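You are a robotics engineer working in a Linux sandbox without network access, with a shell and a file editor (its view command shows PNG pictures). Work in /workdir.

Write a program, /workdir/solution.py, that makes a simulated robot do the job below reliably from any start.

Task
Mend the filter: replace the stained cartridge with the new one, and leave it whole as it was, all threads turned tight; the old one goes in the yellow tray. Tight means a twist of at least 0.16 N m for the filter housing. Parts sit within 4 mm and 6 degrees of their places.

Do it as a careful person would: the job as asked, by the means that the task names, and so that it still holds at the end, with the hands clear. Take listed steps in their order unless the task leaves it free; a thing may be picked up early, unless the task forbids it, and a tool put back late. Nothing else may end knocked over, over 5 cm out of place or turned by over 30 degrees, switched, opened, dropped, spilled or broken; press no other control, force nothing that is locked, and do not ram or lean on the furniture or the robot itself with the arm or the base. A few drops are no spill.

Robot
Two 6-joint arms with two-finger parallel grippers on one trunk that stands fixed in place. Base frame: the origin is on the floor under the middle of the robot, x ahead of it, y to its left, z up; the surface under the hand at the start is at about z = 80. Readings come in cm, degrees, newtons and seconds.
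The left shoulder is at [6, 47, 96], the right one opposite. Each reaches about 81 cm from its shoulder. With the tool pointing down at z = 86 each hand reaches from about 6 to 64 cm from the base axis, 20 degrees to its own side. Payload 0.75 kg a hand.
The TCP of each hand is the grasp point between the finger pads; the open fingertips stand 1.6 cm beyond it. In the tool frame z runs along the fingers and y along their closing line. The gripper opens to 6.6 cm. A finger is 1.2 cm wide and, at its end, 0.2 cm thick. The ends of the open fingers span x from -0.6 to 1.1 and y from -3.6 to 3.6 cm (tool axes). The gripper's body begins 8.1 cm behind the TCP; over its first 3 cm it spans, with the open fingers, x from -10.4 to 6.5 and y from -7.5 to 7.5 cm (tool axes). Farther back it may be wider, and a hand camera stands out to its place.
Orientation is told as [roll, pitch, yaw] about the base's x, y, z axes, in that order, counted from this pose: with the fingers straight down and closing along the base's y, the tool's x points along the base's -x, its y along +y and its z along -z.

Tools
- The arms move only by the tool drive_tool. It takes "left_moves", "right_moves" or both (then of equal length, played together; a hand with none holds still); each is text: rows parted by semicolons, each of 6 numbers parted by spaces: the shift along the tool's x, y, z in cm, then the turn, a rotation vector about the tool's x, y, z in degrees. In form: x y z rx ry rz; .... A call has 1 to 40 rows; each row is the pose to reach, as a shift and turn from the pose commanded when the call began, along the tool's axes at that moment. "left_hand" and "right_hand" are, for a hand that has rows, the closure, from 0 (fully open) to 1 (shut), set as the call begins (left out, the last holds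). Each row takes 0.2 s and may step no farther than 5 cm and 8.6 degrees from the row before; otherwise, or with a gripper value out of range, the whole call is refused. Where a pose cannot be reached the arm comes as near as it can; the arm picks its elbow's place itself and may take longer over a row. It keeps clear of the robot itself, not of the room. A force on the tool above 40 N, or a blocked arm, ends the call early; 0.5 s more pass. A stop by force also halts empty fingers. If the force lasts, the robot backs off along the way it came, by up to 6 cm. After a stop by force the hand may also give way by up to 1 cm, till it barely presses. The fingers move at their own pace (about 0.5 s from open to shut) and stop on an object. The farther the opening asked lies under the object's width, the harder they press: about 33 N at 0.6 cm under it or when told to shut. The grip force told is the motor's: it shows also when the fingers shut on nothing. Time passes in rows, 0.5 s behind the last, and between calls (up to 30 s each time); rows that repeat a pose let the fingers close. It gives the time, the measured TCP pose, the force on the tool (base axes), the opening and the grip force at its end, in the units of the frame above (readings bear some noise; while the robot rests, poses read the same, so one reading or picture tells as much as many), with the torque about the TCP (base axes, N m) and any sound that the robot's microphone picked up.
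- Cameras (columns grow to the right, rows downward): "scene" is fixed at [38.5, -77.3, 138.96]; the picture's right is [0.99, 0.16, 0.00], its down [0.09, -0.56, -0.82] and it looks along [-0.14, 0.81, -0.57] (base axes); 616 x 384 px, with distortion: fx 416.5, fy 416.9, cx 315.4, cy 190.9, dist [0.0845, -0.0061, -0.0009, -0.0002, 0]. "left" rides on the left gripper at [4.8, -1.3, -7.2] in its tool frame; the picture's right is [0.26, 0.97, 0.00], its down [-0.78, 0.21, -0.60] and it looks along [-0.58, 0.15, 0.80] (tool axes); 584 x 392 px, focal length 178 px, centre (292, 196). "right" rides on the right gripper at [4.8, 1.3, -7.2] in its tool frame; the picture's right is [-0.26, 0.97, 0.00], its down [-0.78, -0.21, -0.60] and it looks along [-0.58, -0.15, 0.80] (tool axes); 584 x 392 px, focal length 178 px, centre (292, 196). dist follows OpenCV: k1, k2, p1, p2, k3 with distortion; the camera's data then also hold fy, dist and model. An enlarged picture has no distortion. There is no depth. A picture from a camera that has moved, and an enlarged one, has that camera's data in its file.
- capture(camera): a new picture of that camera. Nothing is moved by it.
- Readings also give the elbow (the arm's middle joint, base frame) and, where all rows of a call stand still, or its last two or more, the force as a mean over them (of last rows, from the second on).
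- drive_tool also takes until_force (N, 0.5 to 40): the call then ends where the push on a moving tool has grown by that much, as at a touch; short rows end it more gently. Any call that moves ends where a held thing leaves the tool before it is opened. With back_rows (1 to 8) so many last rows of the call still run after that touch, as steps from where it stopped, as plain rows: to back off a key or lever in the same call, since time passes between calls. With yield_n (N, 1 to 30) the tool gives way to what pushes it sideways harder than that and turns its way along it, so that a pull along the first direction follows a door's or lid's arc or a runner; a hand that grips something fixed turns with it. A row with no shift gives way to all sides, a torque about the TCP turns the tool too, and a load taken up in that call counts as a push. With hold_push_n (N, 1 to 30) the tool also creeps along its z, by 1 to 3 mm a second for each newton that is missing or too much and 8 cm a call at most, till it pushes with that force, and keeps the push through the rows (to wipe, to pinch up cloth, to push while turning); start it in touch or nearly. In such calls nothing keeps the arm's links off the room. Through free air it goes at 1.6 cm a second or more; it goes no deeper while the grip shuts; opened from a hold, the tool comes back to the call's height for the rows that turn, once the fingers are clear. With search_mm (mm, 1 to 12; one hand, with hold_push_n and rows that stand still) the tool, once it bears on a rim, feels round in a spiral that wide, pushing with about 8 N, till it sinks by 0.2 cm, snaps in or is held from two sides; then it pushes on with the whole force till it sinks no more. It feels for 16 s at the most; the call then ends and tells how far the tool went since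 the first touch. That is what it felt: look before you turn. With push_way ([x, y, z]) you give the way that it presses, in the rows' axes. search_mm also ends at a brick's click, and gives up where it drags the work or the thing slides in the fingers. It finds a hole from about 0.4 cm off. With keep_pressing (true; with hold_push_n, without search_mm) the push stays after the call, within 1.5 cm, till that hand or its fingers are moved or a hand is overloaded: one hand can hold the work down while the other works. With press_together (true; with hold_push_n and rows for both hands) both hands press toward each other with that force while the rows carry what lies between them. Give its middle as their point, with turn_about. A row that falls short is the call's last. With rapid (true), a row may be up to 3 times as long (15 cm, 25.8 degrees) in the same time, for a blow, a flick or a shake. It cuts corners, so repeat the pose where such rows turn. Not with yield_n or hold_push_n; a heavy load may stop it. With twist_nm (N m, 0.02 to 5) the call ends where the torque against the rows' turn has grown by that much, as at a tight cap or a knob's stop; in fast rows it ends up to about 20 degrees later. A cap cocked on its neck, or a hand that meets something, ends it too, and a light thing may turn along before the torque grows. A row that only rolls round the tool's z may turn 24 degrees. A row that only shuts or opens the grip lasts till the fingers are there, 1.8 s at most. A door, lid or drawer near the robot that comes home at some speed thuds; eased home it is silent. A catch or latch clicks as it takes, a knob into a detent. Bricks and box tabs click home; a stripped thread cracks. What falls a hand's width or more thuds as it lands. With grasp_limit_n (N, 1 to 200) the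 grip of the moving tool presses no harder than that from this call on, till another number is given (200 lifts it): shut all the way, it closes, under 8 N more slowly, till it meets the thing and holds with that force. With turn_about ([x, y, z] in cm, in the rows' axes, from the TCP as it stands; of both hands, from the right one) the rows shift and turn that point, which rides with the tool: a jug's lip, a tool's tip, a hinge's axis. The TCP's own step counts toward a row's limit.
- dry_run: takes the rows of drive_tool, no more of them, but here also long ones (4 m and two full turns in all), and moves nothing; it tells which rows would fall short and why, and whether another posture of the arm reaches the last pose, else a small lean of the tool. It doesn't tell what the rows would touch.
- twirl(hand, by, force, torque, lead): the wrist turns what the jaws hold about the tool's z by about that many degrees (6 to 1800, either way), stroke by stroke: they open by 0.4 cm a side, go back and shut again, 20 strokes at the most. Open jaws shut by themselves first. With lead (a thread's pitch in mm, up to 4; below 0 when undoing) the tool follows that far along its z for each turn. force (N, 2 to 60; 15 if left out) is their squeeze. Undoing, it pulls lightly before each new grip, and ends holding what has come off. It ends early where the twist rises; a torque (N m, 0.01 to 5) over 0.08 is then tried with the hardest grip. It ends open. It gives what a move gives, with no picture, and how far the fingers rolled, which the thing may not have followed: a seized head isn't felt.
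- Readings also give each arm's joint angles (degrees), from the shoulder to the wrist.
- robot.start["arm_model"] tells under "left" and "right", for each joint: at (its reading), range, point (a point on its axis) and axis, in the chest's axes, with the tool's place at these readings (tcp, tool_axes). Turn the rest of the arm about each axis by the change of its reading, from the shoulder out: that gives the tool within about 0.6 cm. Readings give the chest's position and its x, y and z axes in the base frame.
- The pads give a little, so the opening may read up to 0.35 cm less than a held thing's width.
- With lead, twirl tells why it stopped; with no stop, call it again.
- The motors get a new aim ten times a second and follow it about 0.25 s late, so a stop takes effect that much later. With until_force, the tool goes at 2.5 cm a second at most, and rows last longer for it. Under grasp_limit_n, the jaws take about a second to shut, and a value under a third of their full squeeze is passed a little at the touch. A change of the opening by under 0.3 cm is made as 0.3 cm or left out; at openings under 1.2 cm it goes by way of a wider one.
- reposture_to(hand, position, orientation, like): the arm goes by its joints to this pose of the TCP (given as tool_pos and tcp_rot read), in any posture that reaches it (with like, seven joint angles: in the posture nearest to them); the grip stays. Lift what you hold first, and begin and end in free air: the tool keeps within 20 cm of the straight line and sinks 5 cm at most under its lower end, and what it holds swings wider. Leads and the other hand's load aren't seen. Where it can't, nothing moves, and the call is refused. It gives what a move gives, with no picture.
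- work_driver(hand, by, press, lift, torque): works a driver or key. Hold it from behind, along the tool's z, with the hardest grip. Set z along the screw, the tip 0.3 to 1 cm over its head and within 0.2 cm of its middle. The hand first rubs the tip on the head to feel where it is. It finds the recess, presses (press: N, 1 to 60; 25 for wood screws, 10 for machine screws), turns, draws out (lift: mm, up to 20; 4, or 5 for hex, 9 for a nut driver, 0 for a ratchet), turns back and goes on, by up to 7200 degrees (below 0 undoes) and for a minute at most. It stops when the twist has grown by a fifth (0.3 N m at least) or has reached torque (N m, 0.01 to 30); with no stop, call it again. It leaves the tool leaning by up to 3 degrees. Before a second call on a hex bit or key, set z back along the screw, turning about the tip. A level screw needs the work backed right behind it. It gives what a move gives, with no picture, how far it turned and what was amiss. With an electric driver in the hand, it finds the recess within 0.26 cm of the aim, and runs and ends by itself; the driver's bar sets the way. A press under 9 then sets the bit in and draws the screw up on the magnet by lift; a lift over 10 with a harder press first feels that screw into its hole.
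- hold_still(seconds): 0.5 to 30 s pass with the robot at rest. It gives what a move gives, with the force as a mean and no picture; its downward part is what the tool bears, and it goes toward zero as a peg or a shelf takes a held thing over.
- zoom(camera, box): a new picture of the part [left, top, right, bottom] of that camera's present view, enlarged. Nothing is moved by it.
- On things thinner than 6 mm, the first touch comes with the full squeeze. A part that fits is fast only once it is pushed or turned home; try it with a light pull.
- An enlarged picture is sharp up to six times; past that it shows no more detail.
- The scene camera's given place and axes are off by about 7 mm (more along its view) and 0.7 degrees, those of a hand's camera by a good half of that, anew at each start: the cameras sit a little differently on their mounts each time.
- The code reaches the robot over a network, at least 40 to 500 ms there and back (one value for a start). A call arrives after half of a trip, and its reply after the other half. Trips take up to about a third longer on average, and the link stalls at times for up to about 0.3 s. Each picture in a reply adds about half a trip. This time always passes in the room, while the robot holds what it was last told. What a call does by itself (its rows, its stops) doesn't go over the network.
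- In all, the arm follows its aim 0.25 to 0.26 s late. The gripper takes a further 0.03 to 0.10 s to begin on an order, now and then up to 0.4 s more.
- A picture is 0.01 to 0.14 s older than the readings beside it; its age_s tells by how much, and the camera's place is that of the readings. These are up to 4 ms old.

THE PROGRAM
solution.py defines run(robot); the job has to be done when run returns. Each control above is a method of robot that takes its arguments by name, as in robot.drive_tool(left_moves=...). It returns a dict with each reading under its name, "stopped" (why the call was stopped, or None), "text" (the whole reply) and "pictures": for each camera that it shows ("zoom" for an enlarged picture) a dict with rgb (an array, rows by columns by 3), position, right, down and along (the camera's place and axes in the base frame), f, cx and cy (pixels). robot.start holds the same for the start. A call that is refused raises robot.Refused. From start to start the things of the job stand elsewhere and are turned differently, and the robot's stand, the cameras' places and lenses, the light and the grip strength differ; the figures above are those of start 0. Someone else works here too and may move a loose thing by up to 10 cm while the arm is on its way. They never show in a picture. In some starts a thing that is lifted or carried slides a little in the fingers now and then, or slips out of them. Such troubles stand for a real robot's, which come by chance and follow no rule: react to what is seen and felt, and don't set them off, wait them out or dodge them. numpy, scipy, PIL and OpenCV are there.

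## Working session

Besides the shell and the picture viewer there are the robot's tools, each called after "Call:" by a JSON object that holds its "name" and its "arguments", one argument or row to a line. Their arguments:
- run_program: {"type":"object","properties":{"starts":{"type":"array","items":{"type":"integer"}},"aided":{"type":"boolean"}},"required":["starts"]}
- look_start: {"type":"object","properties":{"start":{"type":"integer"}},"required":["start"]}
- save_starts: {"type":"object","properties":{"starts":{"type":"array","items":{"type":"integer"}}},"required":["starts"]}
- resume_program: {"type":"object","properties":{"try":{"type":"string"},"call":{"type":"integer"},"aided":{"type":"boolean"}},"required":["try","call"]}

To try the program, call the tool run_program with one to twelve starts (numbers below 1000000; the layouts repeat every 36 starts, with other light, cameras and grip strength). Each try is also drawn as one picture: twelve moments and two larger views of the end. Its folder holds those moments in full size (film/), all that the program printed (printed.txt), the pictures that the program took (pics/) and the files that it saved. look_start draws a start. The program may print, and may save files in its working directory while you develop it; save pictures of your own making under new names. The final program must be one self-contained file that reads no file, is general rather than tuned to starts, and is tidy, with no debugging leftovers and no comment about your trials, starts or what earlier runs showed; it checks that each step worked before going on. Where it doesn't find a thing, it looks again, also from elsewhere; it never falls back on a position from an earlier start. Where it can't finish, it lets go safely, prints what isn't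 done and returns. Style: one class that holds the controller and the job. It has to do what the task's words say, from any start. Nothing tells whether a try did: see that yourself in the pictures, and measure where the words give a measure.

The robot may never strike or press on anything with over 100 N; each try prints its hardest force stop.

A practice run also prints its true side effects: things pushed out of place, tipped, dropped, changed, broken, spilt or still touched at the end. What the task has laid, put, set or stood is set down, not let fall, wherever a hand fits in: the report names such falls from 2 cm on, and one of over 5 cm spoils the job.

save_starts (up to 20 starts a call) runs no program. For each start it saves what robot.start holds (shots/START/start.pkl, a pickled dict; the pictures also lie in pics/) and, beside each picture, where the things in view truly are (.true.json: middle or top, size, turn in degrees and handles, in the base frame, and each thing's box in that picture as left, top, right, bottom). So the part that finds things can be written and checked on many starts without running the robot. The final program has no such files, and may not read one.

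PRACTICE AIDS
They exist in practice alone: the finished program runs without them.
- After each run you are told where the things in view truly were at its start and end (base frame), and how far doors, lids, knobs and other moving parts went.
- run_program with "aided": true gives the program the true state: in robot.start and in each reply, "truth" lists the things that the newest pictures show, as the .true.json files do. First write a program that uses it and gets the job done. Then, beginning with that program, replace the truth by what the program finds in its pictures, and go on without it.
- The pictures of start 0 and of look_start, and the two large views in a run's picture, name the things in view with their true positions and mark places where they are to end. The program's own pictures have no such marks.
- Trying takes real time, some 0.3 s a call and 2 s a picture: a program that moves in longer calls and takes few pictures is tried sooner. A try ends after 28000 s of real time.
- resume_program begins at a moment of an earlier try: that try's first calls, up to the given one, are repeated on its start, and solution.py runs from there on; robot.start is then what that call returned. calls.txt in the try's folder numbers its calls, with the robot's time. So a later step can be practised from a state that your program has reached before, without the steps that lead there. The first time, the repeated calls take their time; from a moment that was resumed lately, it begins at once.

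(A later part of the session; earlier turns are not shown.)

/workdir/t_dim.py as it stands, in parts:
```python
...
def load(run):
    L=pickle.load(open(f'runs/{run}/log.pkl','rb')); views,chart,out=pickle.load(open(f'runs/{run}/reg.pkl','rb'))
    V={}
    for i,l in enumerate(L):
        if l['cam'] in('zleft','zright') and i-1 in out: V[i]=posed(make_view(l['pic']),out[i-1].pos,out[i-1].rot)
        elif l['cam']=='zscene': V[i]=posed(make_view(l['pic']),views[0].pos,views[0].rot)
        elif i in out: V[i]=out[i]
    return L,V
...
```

View /workdir/pics/s.png

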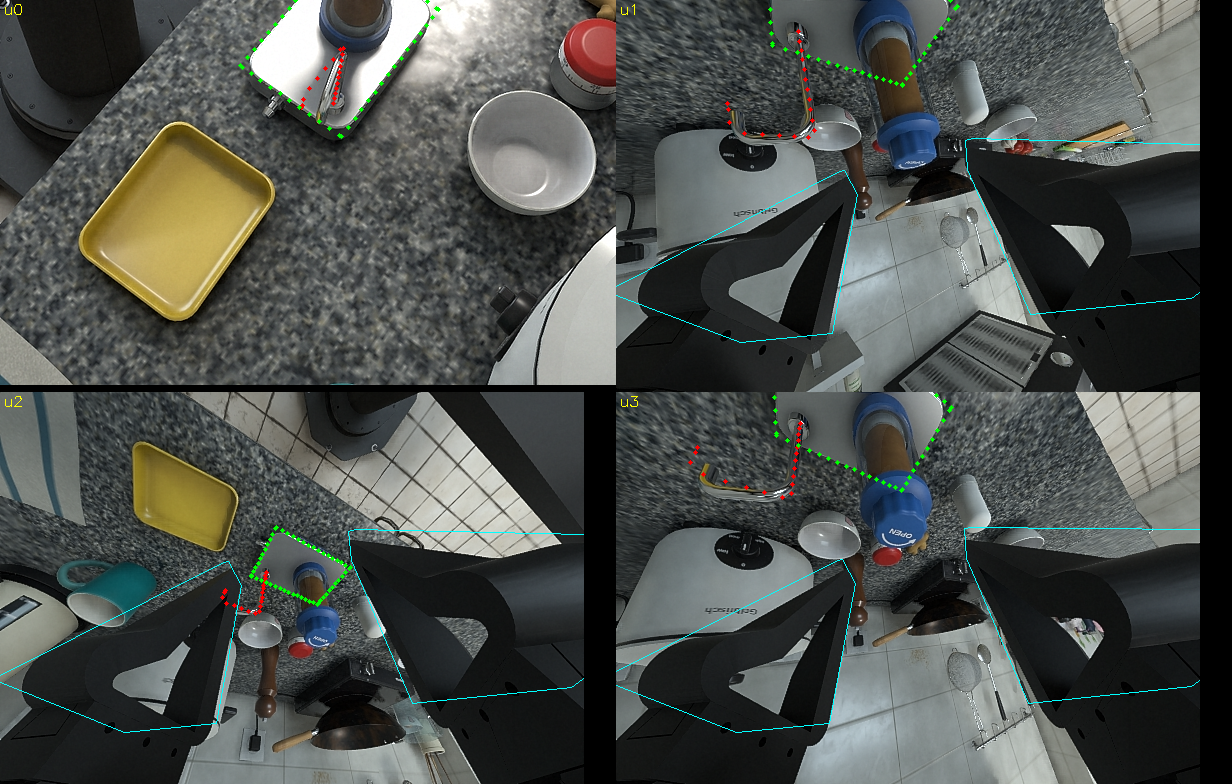

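```bash
cd /workdir && ls -la . src && cat src/a_geom.py
```

```text
.:
total 84
drwxr-xr-x  8 agent agent 4096 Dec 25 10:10 .
drwxr-xr-x 22 root  root  4096 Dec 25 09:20 ..
drwxr-xr-x  2 agent agent 4096 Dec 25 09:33 __pycache__
-rw-r--r--  1 agent agent 1189 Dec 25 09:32 chk.py
-rw-r--r--  1 agent agent 2564 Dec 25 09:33 dev.py
-rw-r--r--  1 agent agent  421 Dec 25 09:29 mont.py
drwxr-xr-x  2 agent agent 4096 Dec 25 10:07 pics
drwxr-xr-x 14 agent agent 4096 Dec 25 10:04 runs
-rw-r--r--  1 agent agent  694 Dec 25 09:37 sheet.py
drwxr-xr-x 38 agent agent 4096 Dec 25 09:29 shots
-rw-r--r--  1 agent agent 1211 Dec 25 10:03 solution.py
drwxr-xr-x  2 agent agent 4096 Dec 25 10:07 src
drwxr-xr-x  3 agent agent 4096 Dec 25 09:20 start0
-rw-r--r--  1 agent agent 3618 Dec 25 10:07 t_dim.py
-rw-r--r--  1 agent agent 2312 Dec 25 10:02 t_err.py
-rw-r--r--  1 agent agent  643 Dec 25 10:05 t_fr.py
-rw-r--r--  1 agent agent 1557 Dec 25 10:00 t_reg.py
-rw-r--r--  1 agent agent 1136 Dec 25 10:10 t_sp.py
-rw-r--r--  1 agent agent  809 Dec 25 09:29 tab.py
-rw-r--r--  1 agent agent  240 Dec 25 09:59 v1.py

src:
total 28
drwxr-xr-x 2 agent agent 4096 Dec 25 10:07 .
drwxr-xr-x 8 agent agent 4096 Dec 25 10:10 ..
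-rw-r--r-- 1 agent agent 9273 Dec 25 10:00 a_geom.py
-rw-r--r-- 1 agent agent 5038 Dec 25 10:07 b_shape.py
"""Replace the cartridge of a counter-top water filter with two light, compliant arms."""
from types import SimpleNamespace

import cv2
import numpy as np
from scipy.optimize import least_squares
from scipy.spatial.transform import Rotation

# Lengths are in cm and angles in degrees. A pose is a pair (position, rotation matrix).
COUNTER = 80.0
UP = np.array([0.0, 0.0, 1.0])
TOOL_DOWN = np.diag([-1.0, 1.0, -1.0])

# The chart is a top view of the counter's grain; its rows run along x, its columns along y.
CELL = 0.125
CHART_ORIGIN = np.array([18.0, -55.0])
CHART_SHAPE = (496, 920)


# ---------------------------------------------------------------- geometry

def turn(vector):
    return Rotation.from_rotvec(np.radians(vector)).as_matrix()


def turn_vector(rotation):
    return np.degrees(Rotation.from_matrix(rotation).as_rotvec())


def unit(vector):
    return vector / np.linalg.norm(vector, axis=-1, keepdims=True)


def leaning(heading, lean):
    """Tool axes with the fingers leaning out of the vertical toward a heading, closing line level."""
    return turn([0, 0, heading]) @ turn([0, -lean, 0]) @ TOOL_DOWN


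def make_view(picture):
    axes = np.array([picture['right'], picture['down'], picture['along']], float).T
    dist = picture.get('dist')
    return SimpleNamespace(
        rgb=np.asarray(picture['rgb']), pos=np.array(picture['position'], float),
        rot=Rotation.from_matrix(axes).as_matrix(),
        f=np.array([picture['f'], picture.get('fy') or picture['f']]),
        centre=np.array([picture['cx'], picture['cy']]) - 0.5,
        dist=None if dist is None else np.array(dist, float))


def posed(view, pos, rot):
    return SimpleNamespace(**{**vars(view), 'pos': pos, 'rot': rot})


def nudged(view, step):
    return posed(view, view.pos + step[:3], turn(step[3:6]) @ view.rot)


def project(view, points):
    """Pixels of points; what lies behind the camera lands far outside the picture."""
    local = (points - view.pos) @ view.rot
    flat = np.clip(local[..., :2] / np.maximum(local[..., 2:], 1e-3), -9, 9)
    if view.dist is not None:
        k1, k2, p1, p2, k3 = view.dist
        x, y = flat[..., 0], flat[..., 1]
        r2 = np.minimum(x * x + y * y, 2.0)
        gain = 1 + r2 * (k1 + r2 * (k2 + r2 * k3))
        flat = np.stack([x * gain + 2 * p1 * x * y + p2 * (r2 + 2 * x * x),
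                         y * gain + 2 * p2 * x * y + p1 * (r2 + 2 * y * y)], -1)
    return flat * view.f + view.centre


def rays(view, pixels):
    flat = (np.asarray(pixels, float) - view.centre) / view.f
    if view.dist is not None:
        flat = cv2.undistortPoints(flat.reshape(-1, 1, 2), np.eye(3), view.dist).reshape(flat.shape)
    return unit(np.concatenate([flat, np.ones_like(flat[..., :1])], -1) @ view.rot.T)


def on_level(view, pixels, height=COUNTER):
    way = rays(view, pixels)
    return view.pos + way * (height - view.pos[2]) / np.minimum(way[..., 2:], -1e-3)


def in_picture(view, pixels, margin=1):
    rows, cols = view.rgb.shape[:2]
    return ((pixels >= margin) & (pixels <= [cols - 1 - margin, rows - 1 - margin])).all(-1)


def sample(image, pixels):
    grid = np.asarray(pixels, np.float32)
    values = cv2.remap(image, grid.reshape(len(grid), -1, 2), None, cv2.INTER_LINEAR,
                       borderMode=cv2.BORDER_REPLICATE)
    return values.reshape(grid.shape[:-1] + image.shape[2:])


def blur(image, sigma):
    return cv2.GaussianBlur(image, (0, 0), sigma)


# ---------------------------------------------------------------- where a camera truly is

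def cell_points(cells, height=COUNTER):
    flat = CHART_ORIGIN + CELL * np.asarray(cells, float)
    return np.concatenate([flat, np.full_like(flat[..., :1], height)], -1)


CHART_POINTS = cell_points(np.moveaxis(np.indices(CHART_SHAPE), 0, -1))


def grain(view):
    """The counter's grain as this view shows it from above, and how sharp it is in each cell."""
    pixels = project(view, CHART_POINTS).astype(np.float32)
    a, b = np.gradient(pixels, axis=(0, 1))
    area = np.abs(a[..., 0] * b[..., 1] - a[..., 1] * b[..., 0])
    sharp = area / (np.sqrt((a * a + b * b).sum(-1)) + 1e-6) * in_picture(view, pixels)
    light = np.log(cv2.cvtColor(view.rgb, cv2.COLOR_RGB2GRAY).astype(np.float32) + 12)
    top = sample(blur(light, 0.5), pixels)
    band = blur(top, 0.8) - blur(top, 3.5)
    return band / np.sqrt(blur(band * band, 6) + 0.03 ** 2), np.where(sharp > 0.16, sharp, 0)


def match_grain(view, chart, reach, most=220):
    """Pixels of the view and the points of the chart whose grain they show."""
    top, sharp = grain(view)
    half, reach = 14, int(reach / CELL)
    side = 2 * half + 1
    usable = cv2.erode(sharp, np.ones((side - 6, side - 6), np.uint8), borderValue=0)
    usable *= cv2.blur((np.abs(top) > 0.45).astype(np.float32), (side, side)) > 0.3
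    usable[:half], usable[-half:], usable[:, :half], usable[:, -half:] = 0, 0, 0, 0
    cells = np.argwhere(usable[::12, ::12] > 0) * 12
    luck = np.random.default_rng(0).random(len(cells))
    cells = cells[np.argsort(luck / np.minimum(usable[tuple(cells.T)], 1) ** 1.5)[:most]]
    padded = np.pad(chart, half + reach)
    seen, found = [], []
    for i, j in cells:
        score = cv2.matchTemplate(padded[i:i + side + 2 * reach, j:j + side + 2 * reach],
                                  top[i - half:i + half + 1, j - half:j + half + 1], cv2.TM_CCOEFF_NORMED)
        _, best, _, (v, u) = cv2.minMaxLoc(score)
        if best > 0.42 and 0 < u < 2 * reach and 0 < v < 2 * reach:
            peak = [0.5 * (lo - hi) / (lo + hi - 2 * best - 1e-9)
                    for lo, hi in (score[[u - 1, u + 1], v], score[u, [v - 1, v + 1]])]
            seen.append((i, j))
            found.append(np.array([i + u - reach, j + v - reach]) + peak)
    if not seen:
        return np.zeros((0, 2)), np.zeros((0, 3))
    return project(view, cell_points(seen)), cell_points(found)


def agreeing_turn(view, pixels, points):
    """The turn of the camera that most matches agree on, and which ones these are."""
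    seen, wanted = rays(view, pixels), unit(points - view.pos)
    best, agree = np.eye(3), np.zeros(len(seen), bool)
    for pair in np.random.default_rng(0).integers(len(seen), size=(150, 2)):
        left, _, right = np.linalg.svd(wanted[pair].T @ seen[pair])
        rotation = left @ np.diag([1, 1, np.linalg.det(left @ right)]) @ right
        near = np.linalg.norm(seen @ rotation.T - wanted, axis=1) < 0.02
        if np.trace(rotation) > 2.94 and near.sum() > agree.sum():
            best, agree = rotation, near
    return best, agree


def locate(view, chart, reach):
    """The view at the pose where it fits the chart, or None if it shows too little of the counter."""
    for rough, span in ((True, reach), (False, 1.2), (False, 0.5)):
        pixels, points = match_grain(view, chart, span)
        if len(pixels) < 8:
            return None
        guess = view
        if rough:
            rotation, agree = agreeing_turn(view, pixels, points)
            if agree.sum() < 6:
                return None
            guess, pixels, points = posed(view, view.pos, rotation @ view.rot), pixels[agree], points[agree]
        scale = view.f[0] / 180

        def misfit(step):
            error = (project(nudged(guess, step), points) - pixels) / scale
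            return np.r_[error.ravel(), step[:3] * (1.0 if rough else 0.2), step[3:] * 0.05]

        fit = least_squares(misfit, np.zeros(6), loss='cauchy', f_scale=1.0 if rough else 0.4)
        view = nudged(guess, fit.x)
    good = np.linalg.norm(fit.fun[:-6].reshape(-1, 2), axis=1) < 0.8
    view.support = int(good.sum())
    view.spread = 0.3 * np.sqrt(np.diag(np.linalg.inv(fit.jac.T @ fit.jac)))
    return view if view.support >= 15 else None


def draw_chart(views):
    total, weight = np.zeros((2,) + CHART_SHAPE, np.float32)
    for view in views:
        top, sharp = grain(view)
        busy = np.clip(cv2.blur((np.abs(top) > 0.45).astype(np.float32), (11, 11)) * 2, 0, 1)
        share = np.minimum(sharp, 1) ** 2 * busy ** 3
        total += share * top
        weight += share
    return total / (weight + 0.01)


def adjust(views, given, spreads):
    """Move all views together till they agree on a flat counter, staying near their given poses."""
    links = []
    for b, fixed in enumerate(views):
        chart = draw_chart([fixed])
        for a in range(b):
            pixels, points = match_grain(views[a], chart, 1.0, 120)
            if len(pixels) >= 12:
                links.append((a, b, pixels, project(fixed, points)))

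    def misfit(steps):
        moved = [nudged(view, step) for view, step in zip(views, steps.reshape(-1, 6))]
        errors = [(on_level(moved[a], here) - on_level(moved[b], there))[:, :2].ravel() / 0.05
                  for a, b, here, there in links]
        errors = [np.sign(e) * np.sqrt(np.log1p(e * e)) for e in errors]
        priors = [np.r_[(view.pos - start.pos) / spread[0], turn_vector(view.rot @ start.rot.T) / spread[1]]
                  for view, start, spread in zip(moved, given, spreads)]
        return np.concatenate(errors + priors)

    steps = least_squares(misfit, np.zeros(6 * len(views)), max_nfev=40).x.reshape(-1, 6)
    return [nudged(view, step) for view, step in zip(views, steps)]
```

```bash
cd /workdir && cat src/b_shape.py && cat t_reg.py && cat t_err.py
```

```text
# ---------------------------------------------------------------- finding the parts

def lathe(*profile):
    """Surface points of a round piece, from (radius, height) pairs."""
    angles = np.radians(np.arange(0, 360, 5))
    return np.array([[r * np.cos(a), r * np.sin(a), z] for r, z in profile for a in angles])


def tint(view, colour):
    """How much each pixel has of a colour: about 1 on the part and about 0 around it."""
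    cache = view.__dict__.setdefault('tints', {})
    if colour not in cache:
        r, g, b = np.moveaxis(view.rgb.astype(np.float32), -1, 0)
        if colour == 'blue':
            value = (b - r) / (b + r + 20) / 0.45
        elif colour == 'brown':
            value = (r - b) / (r + b + 20) / 0.4
        elif colour == 'yellow':
            value = (np.minimum(r, g * 1.15) - b) / (g + b + 20) / 0.45 * (g > 0.68 * r)
        else:
            value = np.log(np.minimum(np.minimum(r, g), b) + 25) / 0.7
        cache[colour] = value
    return cache[colour]


def outline(pieces, pose, view, hidden=()):
    """Points on a part's outline (in its own frame) and their outward directions in the picture."""
    hulls, rims = [], []
    for piece in pieces:
        pixels = project(view, pose[0] + piece @ pose[1].T).astype(np.float32)
        order = cv2.convexHull(pixels, returnPoints=False)[:, 0]
        hulls.append(pixels[order])
        rims.append(piece[np.r_[order, order[0]]])
    hulls += [cv2.convexHull(project(view, corners).astype(np.float32)) for corners in hidden]
    points, normals = [], []
    for k, rim in enumerate(rims):
        flat = project(view, pose[0] + rim @ pose[1].T)
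        way = np.r_[0, np.cumsum(np.linalg.norm(np.diff(rim, axis=0), axis=1))]
        at = np.arange(0.1, way[-1], 0.25)
        spots = np.stack([np.interp(at, way, column) for column in rim.T], -1)
        along = unit(np.diff(flat, axis=0) + 1e-9)[np.searchsorted(way, at) - 1]
        pixels = project(view, pose[0] + spots @ pose[1].T)
        keep = in_picture(view, pixels, 4)
        for other in hulls[:k] + hulls[k + 1:]:
            keep &= [cv2.pointPolygonTest(other, tuple(p), True) < -2 for p in pixels]
        points.append(spots[keep])
        normals.append(along[keep, ::-1] * [1, -1])
    return np.concatenate(points), np.concatenate(normals)


def find_edges(view, colour, world, normals, reach):
    """For each outline point, the pixel near it where the colour ends, and whether there is one."""
    pixels = project(view, world)
    per_cm = view.f[0] / np.linalg.norm(world - view.pos, axis=1).mean()
    step = max(0.5, per_cm * 0.015)
    half = int(reach * per_cm / step) + 7
    offsets = np.arange(-half, half + 1) * step
    lines = pixels[:, None] + normals[:, None] * offsets[:, None]
    sideways = (normals[:, ::-1] * [1, -1])[:, None] * per_cm
    profile = np.mean([sample(tint(view, colour), lines + sideways * s) for s in (-0.1, -0.05, 0, 0.05, 0.1)], 0)
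    taps = np.arange(-7, 8) * np.exp(-np.arange(-7, 8) ** 2 / 12.5)
    fall = cv2.filter2D(profile, -1, -taps[None] / taps[8:].sum(), borderType=cv2.BORDER_REPLICATE)
    best = np.argmax((np.minimum(fall, 0.5 + 0.2 * fall) * (1 - 0.5 * (offsets / offsets[-1]) ** 2))[:, 1:-1], 1) + 1
    lo, mid, hi = (fall[np.arange(len(best)), best + k] for k in (-1, 0, 1))
    shift = offsets[best] + step * np.clip(0.5 * (lo - hi) / (lo + hi - 2 * mid - 1e-9), -1, 1)
    return pixels + normals * shift[:, None], mid > 0.2, per_cm


def fit_part(part, pose, views, freedom, reach=0.8):
    """Lay a part's outline on the views. Gives its pose and, per view, the share of the outline found.

    freedom says how far the pose may plausibly be off: three shifts and three turns in base axes."""
    freedom = np.array(freedom, float)
    step = np.zeros(6)

    def moved(by):
        return pose[0] + by[:3] * freedom[:3], turn(by[3:] * freedom[3:]) @ pose[1]

    for span in (reach, reach * 0.7, reach * 0.4, 0.2, 0.12):
        here, edges = moved(step), []
        for view in views:
            points, normals = outline(part.pieces, here, view, getattr(view, 'hidden', ()))
            if len(points) < 15:
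                edges.append(None)
                continue
            pixels, found, per_cm = find_edges(view, part.colour, here[0] + points @ here[1].T, normals, span)
            edges.append((view, points[found], normals[found], pixels[found], per_cm, len(points)))

        def gaps(by):
            at, axes = moved(by)
            return [np.zeros(0) if e is None else
                    ((project(e[0], at + e[1] @ axes.T) - e[3]) * e[2]).sum(1) / (0.03 * e[4] + 0.25) for e in edges]

        def misfit(by):
            error = np.concatenate(gaps(by)) / max(1.0, span / 0.15)
            return np.r_[np.sign(error) * np.sqrt(np.log1p(error * error)), by * 2]

        step = least_squares(misfit, step, diff_step=None, max_nfev=12).x
    shares = [0.0 if e is None else float((np.abs(gap) < 2).sum() / e[5]) for e, gap in zip(edges, gaps(step))]
    return moved(step), shares
import sys,pickle,time
exec(open('src/a_geom.py').read())
np.set_printoptions(precision=2,suppress=True,linewidth=200)
def rot(rpy): return Rotation.from_euler('xyz',rpy,degrees=True).as_matrix()@TOOL_DOWN
def survey(L,keys):
    sc=make_view(L[4]['pic']); chart=draw_chart([sc]); views=[sc]; given=[sc]; sp=[(0.7,0.5)]
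    for i in keys:
        g=make_view(L[i]['pic']); v=locate(g,chart,5)
        if v is not None: views.append(v); given.append(g); sp.append((0.8,4)); chart=draw_chart(views)
        else: print('fail key',i)
    t=time.time()
    for _ in range(2): views=adjust(views,given,sp)
    print('adjust',time.time()-t,'scene moved',views[0].pos-sc.pos,turn_vector(views[0].rot@sc.rot.T))
    return views,draw_chart(views)
if __name__=='__main__':
  for run in sys.argv[1:]:
    L=pickle.load(open(f'runs/{run}/log.pkl','rb'))
    views,chart=survey(L,[1,2,18,31])
    cv2.imwrite('pics/chart.png',np.clip(chart*50+128,0,255).astype(np.uint8))
    out={}
    for i,l in enumerate(L):
        if l['cam'] not in('left','right'): continue
        g=make_view(l['pic']); t=time.time(); v=locate(g,chart,5); t=time.time()-t
        if v is None: print(i,l['cam'],'FAIL'); continue
        h=l['cam']; p=np.array(l['o'][h+'_tool_pos']); R=rot(l['o'][h+'_tcp_rot'])
        E=v.rot@g.rot.T; tcp=v.pos+E@(p-g.pos); out[i]=v
        print(i,h[0],v.support,'%.2f %.2f'%(v.spread[:3].max(),v.spread[3:].max()),'dTCP',tcp-p,'dR',turn_vector(E),'tool:',R.T@(tcp-p),R.T@turn_vector(E))
    pickle.dump((views,chart,out),open(f'runs/{run}/reg.pkl','wb'))
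import sys,pickle
exec(open('src/a_geom.py').read())
np.set_printoptions(precision=2,suppress=True,linewidth=200)
def rot(rpy): return Rotation.from_euler('xyz',rpy,degrees=True).as_matrix()@TOOL_DOWN
def fk(m,q):
    R=np.eye(3); t=np.array([0,0,96.]); ax=[];pt=[]
    for j in (0,1,3,4,5,6):
        a=np.array(m['axis'][j]);p=np.array(m['point'][j]); ax.append(R@a); pt.append(R@p+t)
        Q=turn(a*(q[j]-m['at'][j])); t=t+R@(p-Q@p); R=R@Q
    return R@np.array(m['tcp'])+t,R@np.array(m['tool_axes']).T,np.array(ax),np.array(pt)
def feats(m,q,mode):
    p,R,ax,pt=fk(m,q); k=np.pi/180
    J=np.r_[np.cross(ax,p-pt).T*k,ax.T]
    Z=np.zeros((3,3)); S=lambda v:np.cross(np.eye(3),v)
    cols=[J*2.0, np.r_[R,Z]*0.4, np.r_[Z,R]*0.5, np.r_[np.eye(3),Z]*0.7, np.r_[-S(p-[40,0,80])*k,np.eye(3)]*0.5]
    if mode>0:
        masses=[(pt[2]*.5+pt[1]*.5,1,1.0),(pt[4]*.6+pt[2]*.4,2,1.0),(pt[5],4,1.0)]
        tau=np.array([sum(w*np.cross(c-pt[j],-UP)@ax[j] for c,l,w in masses if l>=j) for j in range(6)])
        cols.append(J*tau*np.array([0,.01,.015,.05,.05,0]))
    if mode>1:
        cols.append(((p-[40,0,80])*0.01).tolist()+[0,0,0]); cols[-1]=np.array(cols[-1])[:,None]
    return np.hstack(cols)
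for run in ('010_start10','010_start3','010_start7'):
    L=pickle.load(open(f'runs/{run}/log.pkl','rb')); views,chart,out=pickle.load(open(f'runs/{run}/reg.pkl','rb'))
    M=L[0]['o']['arm_model']
    for h in ('left','right'):
      for mode in (0,1,2):
        A=[];Y=[];fe=[]
        for i,v in out.items():
            l=L[i]
            if l['cam']!=h: continue
            g=make_view(l['pic']); p=np.array(l['o'][h+'_tool_pos']); E=v.rot@g.rot.T
            Y.append(np.r_[v.pos+E@(p-g.pos)-p,turn_vector(E)]); A.append(feats(M[h],l['o'][h+'_joint angles'],mode))
            fe.append(np.linalg.norm(fk(M[h],l['o'][h+'_joint angles'])[0]-p))
        A=np.array(A);Y=np.array(Y); W=1/np.array([.07]*3+[.15]*3)
        def fit(ix):
            a=(A[ix]*W[:,None]).reshape(-1,A.shape[2]); return np.linalg.solve(a.T@a+np.eye(a.shape[1]),a.T@(Y[ix]*W).ravel())
        n=len(Y); loo=np.array([Y[i]-A[i]@fit([j for j in range(n) if j!=i]) for i in range(n)])
        x=fit(list(range(n)))
        print(run,h,mode,'std',Y.std(0),'loo',np.sqrt((loo**2).mean(0)),'dq',x[:6]*2,'he',x[6:9]*.4,'fk %.2f'%max(fe))
```

```bash
cd /workdir && cat t_dim.py | head -60; cat dev.py; cat sheet.py; ls runs runs/009_start18/pics | head -60; python3 -c "
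import pickle
s=pickle.load(open('shots/0/start.pkl','rb'))
print(s.keys()); print(s['arm_model']['left']); print(s['pictures'].keys()); print({k:v for k,v in s['pictures']['scene'].items() if k!='rgb'})"; cat shots/0/pics/*scene.true.json | head -c 2500
```

```text
import sys,pickle
exec(open('src/a_geom.py').read()); exec(open('src/b_shape.py').read())
np.set_printoptions(precision=3,suppress=True,linewidth=200)
def load(run):
    L=pickle.load(open(f'runs/{run}/log.pkl','rb')); views,chart,out=pickle.load(open(f'runs/{run}/reg.pkl','rb'))
    V={}
    for i,l in enumerate(L):
        if l['cam'] in('zleft','zright') and i-1 in out: V[i]=posed(make_view(l['pic']),out[i-1].pos,out[i-1].rot)
        elif l['cam']=='zscene': V[i]=posed(make_view(l['pic']),views[0].pos,views[0].rot)
        elif i in out: V[i]=out[i]
    return L,V
def draw(v,part,pose,k=1):
    im=cv2.resize(v.rgb[:,:,::-1],None,fx=k,fy=k,interpolation=cv2.INTER_CUBIC)
    pts,n=outline(part.pieces,pose,v,getattr(v,'hidden',()))
    for p in project(v,pose[0]+pts@pose[1].T): cv2.circle(im,tuple(np.round((p+.5)*k-.5).astype(int)),1,(0,0,255),-1)
    return im
def housing(a): return SimpleNamespace(colour='blue',pieces=[lathe((a[0],0),(a[0],a[1])),lathe((a[2],a[3]),(a[2],a[4]),(2.2,11.8)),lathe((a[5],11.8),(a[5],a[6]),(a[5]-.15,14))])
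def cart(a): return SimpleNamespace(colour='white',pieces=[lathe((a[0],0),(a[0],a[1])),lathe((a[2],1.2),*[(a[2]*np.cos(t),9.2-a[3]+a[3]*np.sin(t)) for t in np.radians(np.arange(0,91,10))])])
def fitdims(mk,a,pose,views,z0,s_free=True,s0=1):
    x=np.r_[pose[:2],s0,a]; n=len(a)
    for span in (.6,.4,.3,.2,.15,.15):
        def body(x): 
            P=mk(x[3:]); return P
        P=body(x); at=np.array([x[0],x[1],80+(z0-80)*x[2]]); E=[]
        for v in views:
            pcs=[p*x[2] for p in P.pieces]
            pts,nr=outline(pcs,(at,np.eye(3)),v)
            if len(pts)<15: continue
            px,f,pc=find_edges(v,P.colour,at+pts,nr,span); E.append((v,nr[f],px[f],pc,pts[f]))
        allp=np.concatenate(P.pieces)*x[2]
        # signed distance of edge pixels to the silhouette of the nearest piece
        own=[[np.argmin([np.abs(np.linalg.norm(p[:,:2],axis=1)*x[2]-np.linalg.norm(q[:2])).min()+10*max(0,p[:,2].min()*x[2]-q[2]-1e-6,q[2]-p[:,2].max()*x[2]-1e-6) for p in P.pieces]) for q in e[4]] for e in E]
        def res(x):
            P=body(x); at=np.array([x[0],x[1],80+(z0-80)*x[2]]); r=[]
            for (v,nr,px,pc,_),o in zip(E,own):
                sup=np.stack([(project(v,at+p*x[2])@nr.T).max(0) for p in P.pieces])
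                r.append((sup[o,np.arange(len(o))]-(px*nr).sum(1))/(0.03*pc+.25))
            return np.r_[np.concatenate(r),(x[3:]-a)/.3,(x[2]-s0)/(.05 if s_free else 1e-5)]
        x=least_squares(res,x,loss='cauchy',f_scale=max(1,span/.15),max_nfev=10).x
    return x
if __name__=='__main__':
  ims=[]
  for run in ('010_start10','010_start3','010_start7'):
    L,V=load(run); T=L[0]['truth']; use=[V[i] for i in (5,6,7,8,9,15,16,18,20,21,22,28,29,31) if i in V]
    H=np.array(T['filter housing']['centre']); a=np.array([3.05,1.6,3,10.9,11.4,2.15,13.8])
    pose,sh=fit_part(housing(a),(np.r_[H[:2],83],np.eye(3)),use,[1,1,.3,.01,.01,.01],1.2)
    x=fitdims(housing,a,pose[0],use,83); print(run,'H',x[:2]-H[:2],'scale',x[2].round(4),x[3:],np.round(sh,1))
    P=housing(x[3:]); P.pieces=[p*x[2] for p in P.pieces]; ims.append(draw(V[16],P,(np.r_[x[:2],80+3*x[2]],np.eye(3))))
    C=np.array(T['cartridge']['centre']); a=np.array([2.2,1.2,2.0,1.8]); s=x[2]
    pose,sh=fit_part(cart(a),(np.r_[C[:2]+x[:2]-H[:2],80],np.eye(3)),use,[1,1,.01,.01,.01,.01],1.0)
    x=fitdims(cart,a,pose[0],use,80,False,s); print(run,'C',x[:2]-C[:2],x[3:],np.round(sh,1))
    P=cart(x[3:]); P.pieces=[p*s for p in P.pieces]; ims.append(draw(V[6],P,(np.r_[x[:2],80],np.eye(3))))
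  for k,im in enumerate(ims): cv2.imwrite(f'pics/u{k}.png',im)
import numpy as np, cv2, pickle
from scipy.spatial.transform import Rotation as Ro
np.set_printoptions(precision=2,suppress=True,linewidth=200)
R0=np.diag([-1.,1,-1])
def rot(rpy): return Ro.from_euler('xyz',rpy,degrees=True).as_matrix()@R0
def rpy(R): return Ro.from_matrix(R@R0).as_euler('xyz',degrees=True)
def rv(v): return Ro.from_rotvec(np.radians(v)).as_matrix()
def lg(R): return np.degrees(Ro.from_matrix(R).as_rotvec())
def tool(az,tilt): return rv([0,0,az])@rv([0,-tilt,0])@R0
class Dev:
    def __init__(s,robot):
        s.r=robot; s.o=robot.start; s.truth={}; s.take(robot.start); s.n=0; s.shots=[]
    def take(s,o):
        if 'left_tool_pos' in o: s.o=o
        for t in o.get('truth',[]) or []: s.truth[t['name']]=t
        return o
    def pose(s,h): return np.array(s.o[h+'_tool_pos']),rot(s.o[h+'_tcp_rot'])
    def show(s,h,tag=''):
        o=s.o
        print(tag,h[0],'t',o['clock'],o[h+'_tool_pos'],o[h+'_tcp_rot'],'F',o[h+'_force'],'T',o[h+'_ft_torque'],'w',o[h+'_gripper_width'],o[h+'_grasp_force'],o['stopped'] or '', o.get('sound',''))
    def rows(s,h,p,R,step=3.,turn=7.):
        p0,Ra=s.pose(h); d=Ra.T@(np.array(p)-p0); w=lg(Ra.T@R)
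        n=max(1,int(np.ceil(max(np.linalg.norm(d)/step,np.linalg.norm(w)/turn))))
        return '; '.join(' '.join('%.3f'%x for x in np.r_[d,w]*(i+1)/n) for i in range(n))
    def move(s,h,p,R=None,step=3.,turn=7.,it=1,**k):
        if R is None: R=s.pose(h)[1]
        for i in range(it):
            o=s.take(s.r.drive_tool(**{h+'_moves':s.rows(h,p,R,step,turn)},**k))
        return o
    def rel(s,h,d,n=1,w=(0,0,0),**k):
        Ra=s.pose(h)[1]; d=Ra.T@np.array(d,float); w=Ra.T@np.array(w,float)
        return s.take(s.r.drive_tool(**{h+'_moves':'; '.join(' '.join('%.3f'%x for x in np.r_[d,w]*(i+1)/n) for i in range(n))},**k))
    def grip(s,h,c,n=3,**k):
        return s.take(s.r.drive_tool(**{h+'_moves':'; '.join(['0 0 0 0 0 0']*n),h+'_hand':c},**k))
    def cap(s,c):
        o=s.take(s.r.capture(camera=c)); return o['pictures'][c]
    def zoom(s,c,box):
        o=s.take(s.r.zoom(camera=c,box=[int(round(b)) for b in box])); return o['pictures']['zoom']
    def zoom_at(s,c,p,P,hw):
        d=np.array(P)-p['position']; z=d@p['along']
        u,v=p['cx']+p['f']*(d@p['right'])/z, p['cy']+p['f']*(d@p['down'])/z; r=hw*p['f']/z
        H,W=p['rgb'].shape[:2]
        return s.zoom(c,[max(0,u-r),max(0,v-r),min(W,u+r),min(H,v+r)])
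    def tr(s,*names):
        for n in names:
            t=s.truth[n]; print('   truth',n,t['centre'],'yaw',t['yaw'],'tilt',t['tilt'],t['foot_top_z'])
import cv2,glob,sys,numpy as np,os
# usage: sheet.py out cols scale files...
out,cols,sc=sys.argv[1],int(sys.argv[2]),float(sys.argv[3]); ims=[]
for f in sys.argv[4:]:
    a=cv2.imread(f); c=np.zeros((392,616,3),np.uint8)
    if a.shape[0]>392 or a.shape[1]>616:
        k=min(392/a.shape[0],616/a.shape[1]); a=cv2.resize(a,None,fx=k,fy=k,interpolation=cv2.INTER_AREA)
    c[:a.shape[0],:a.shape[1]]=a[:392,:616]
    c=cv2.resize(c,None,fx=sc,fy=sc,interpolation=cv2.INTER_AREA)
    cv2.putText(c,os.path.basename(f)[:-4],(3,14),0,0.5,(0,255,255),1); ims.append(c)
while len(ims)%cols: ims.append(ims[0]*0)
cv2.imwrite(out,np.vstack([np.hstack(ims[i:i+cols]) for i in range(0,len(ims),cols)]))
runs:
003_start1
003_start8
004_start18
005_start18
006_start18
007_start18
008_start18
009_start18
010_start10
010_start3
010_start7
011_start13

runs/009_start18/pics:
071_zoom.json
071_zoom.png
077_right.json
077_right.png
079_right.json
079_right.png
081_right.json
081_right.png
087_right.json
087_right.png
089_right.json
089_right.png
092_right.json
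092_right.png
095_right.json
095_right.png
097_right.json
097_right.png
099_right.json
099_right.png
101_right.json
101_right.png
103_right.json
103_right.png
105_scene.json
105_scene.png
106_zoom.json
106_zoom.png
108_left.json
108_left.png
109_zoom.json
109_zoom.png
110_zoom.json
110_zoom.png
dict_keys(['stopped', 'text', 'clock', 'left_tool_pos', 'left_tcp_rot', 'left_force', 'left_ft_torque', 'left_gripper_width', 'left_grasp_force', 'left_joint angles', 'left_elbow', 'right_tool_pos', 'right_tcp_rot', 'right_force', 'right_ft_torque', 'right_gripper_width', 'right_grasp_force', 'right_joint angles', 'right_elbow', 'chest position', 'chest axes', 'pictures', 'arm_model'])
{'at': [60.51, 16.88, 0.0, 69.41, 0.06, 95.07, 60.3], 'range': [[-175.0, 175.0], [-104.0, 70.0], [0.0, 0.0], [2.0, 178.0], [-175.0, 175.0], [-105.0, 126.0], [-175.0, 175.0]], 'point': [[6.0, 47.0, -4.8], [6.0, 47.0, 0.0], [6.0, 47.0, 0.0], [13.09, 34.46, 26.98], [22.92, 17.09, 28.27], [27.83, 8.4, 28.92], [27.7, 8.61, 18.45]], 'axis': [[0.0, 0.0, -1.0], [0.8704, 0.4923, 0.0], [0.0, 0.0, 0.0], [0.8704, 0.4923, 0.0], [-0.4913, 0.8686, -0.0647], [0.8705, 0.4922, -0.001], [0.0126, -0.0202, 0.9997]], 'slides': [False, False, False, False, False, False, False], 'tcp': [27.59, 8.81, 8.95], 'tool_axes': [[-0.9999, 0.0028, 0.0119], [0.0031, 0.9998, 0.0202], [-0.0118, 0.0202, -0.9997]]}
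dict_keys(['scene', 'right', 'left'])
{'position': array([ 38.5 , -77.3 , 138.96]), 'right': array([0.9864, 0.1645, 0.    ]), 'down': array([ 0.0938, -0.5626, -0.8214]), 'along': array([-0.1351,  0.8102, -0.5704]), 'f': 416.5, 'cx': 315.4, 'cy': 190.9, 'fy': 416.9, 'dist': array([ 0.0845, -0.0061, -0.0009, -0.0002,  0.    ]), 'model': 'radial', 'age_s': 0.055}
{"time_s": 0.0, "things": [{"name": "cartridge", "centre": [39.6, 14.4, 84.6], "size": [4.4, 4.4, 9.2], "yaw": 41.0, "tilt": 0, "foot_top_z": [80.0, 89.2], "box": [370, 145, 390, 184]}, {"name": "filter housing", "centre": [41.5, -5.0, 90.0], "size": [6.2, 6.0, 14.0], "yaw": -90.0, "tilt": 0, "foot_top_z": [83.0, 97.0], "box": [370, 155, 406, 225]}, {"name": "stained cartridge", "centre": [41.5, -5.0, 88.8], "size": [4.4, 4.4, 9.2], "yaw": -90.0, "tilt": 0, "foot_top_z": [84.2, 93.4], "box": [375, 178, 400, 217]}, {"name": "scrap", "top": [40.0, -27.5, 80.4], "size": [12.1, 9.6], "yaw": -88.0}, {"name": "yellow tray", "centre": [40.0, -27.5, 81.1], "size": [13.5, 11.0, 2.2], "yaw": -88.0, "tilt": 0, "foot_top_z": [80.0, 82.2], "box": [339, 268, 407, 339]}, {"name": "water filter base", "centre": [41.5, -8.8, 87.0], "size": [18.7, 10.4, 14.1], "yaw": -90.0, "tilt": 0, "foot_top_z": [80.0, 94.1], "box": [358, 200, 417, 258]}, {"name": "mug", "centre": [59.0, -36.0, 84.7], "size": [11.6, 7.8, 9.5], "yaw": -120.0, "tilt": 0, "foot_top_z": [80.0, 89.5], "handles": [[56.3, -40.7, 85.5]], "box": [474, 298, 551, 385]}, {"name": "rice cooker heat dial", "centre": [64.3, -18.8, 85.2], "handles": [[64.5, -18.8, 85.2]], "moves": "turns", "axis": [-0.99, 0.1, 0.0], "pivot": [65.4, -18.9, 85.2], "now": 210.0, "shut_open": [210.0, 0.0], "box": [505, 258, 525, 279]}, {"name": "small sauce bowl", "centre": [59.5, -7.0, 82.5], "size":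 [10.0, 10.0, 5.1], "yaw": -120.0, "tilt": 0, "foot_top_z": [80.0, 85.1], "box": [450, 209, 504, 251]}, {"name": "dial", "centre": [60.0, 4.0, 84.8], "moves": "turns", "axis": [0.0, 0.0, -1.0], "pivot": [60.0, 4.0, 83.9], "now": 0.0, "shut_open": [0.0, 355.0], "box": [455, 184, 486, 207]}, {"name": "ginger root", "centre": [58.5, 12.0, 81.1], "size": [7.0, 5.0, 2.1], "yaw": -10.0, "tilt": 0, "foot_top_z": [80.0, 82.1], "box": [441, 181, 462, 193]}, {"name": "small rice bowl", "centre": [48.2, 34.0, 82.8], "size": [11.6, 11.6, 5.7], "yaw": -100.0, "tilt": 0, "foot_top_z": [80.0, 85.7], "box": [393, 119, 435, 150]}, {"name": "kitchen timer", "centre": [60.0, 4.0, 81.7], "size": [6.2, 6.2, 3.4], "yaw": -100.0, "tilt": 0, "foot_top_z": [80.0, 83.4], "box": [453, 197, 485, 212]}, {"name": "striped tea towel", "centre": [41.1, -54.7, 80.1], "corners": [[51.6, -67.7, 80.3], [52.1, -42.0, 80.1], [29.8, -41.2, 80.1], [29.4, -67.0, 80.1]], "top_z": 80.3, "own_corners": [[29.8, -41.2, 80.1], [29.4, -67.0, 80.1], [51.6, -67.7, 80.3], [52.1, -42.0, 80.1]], 
```

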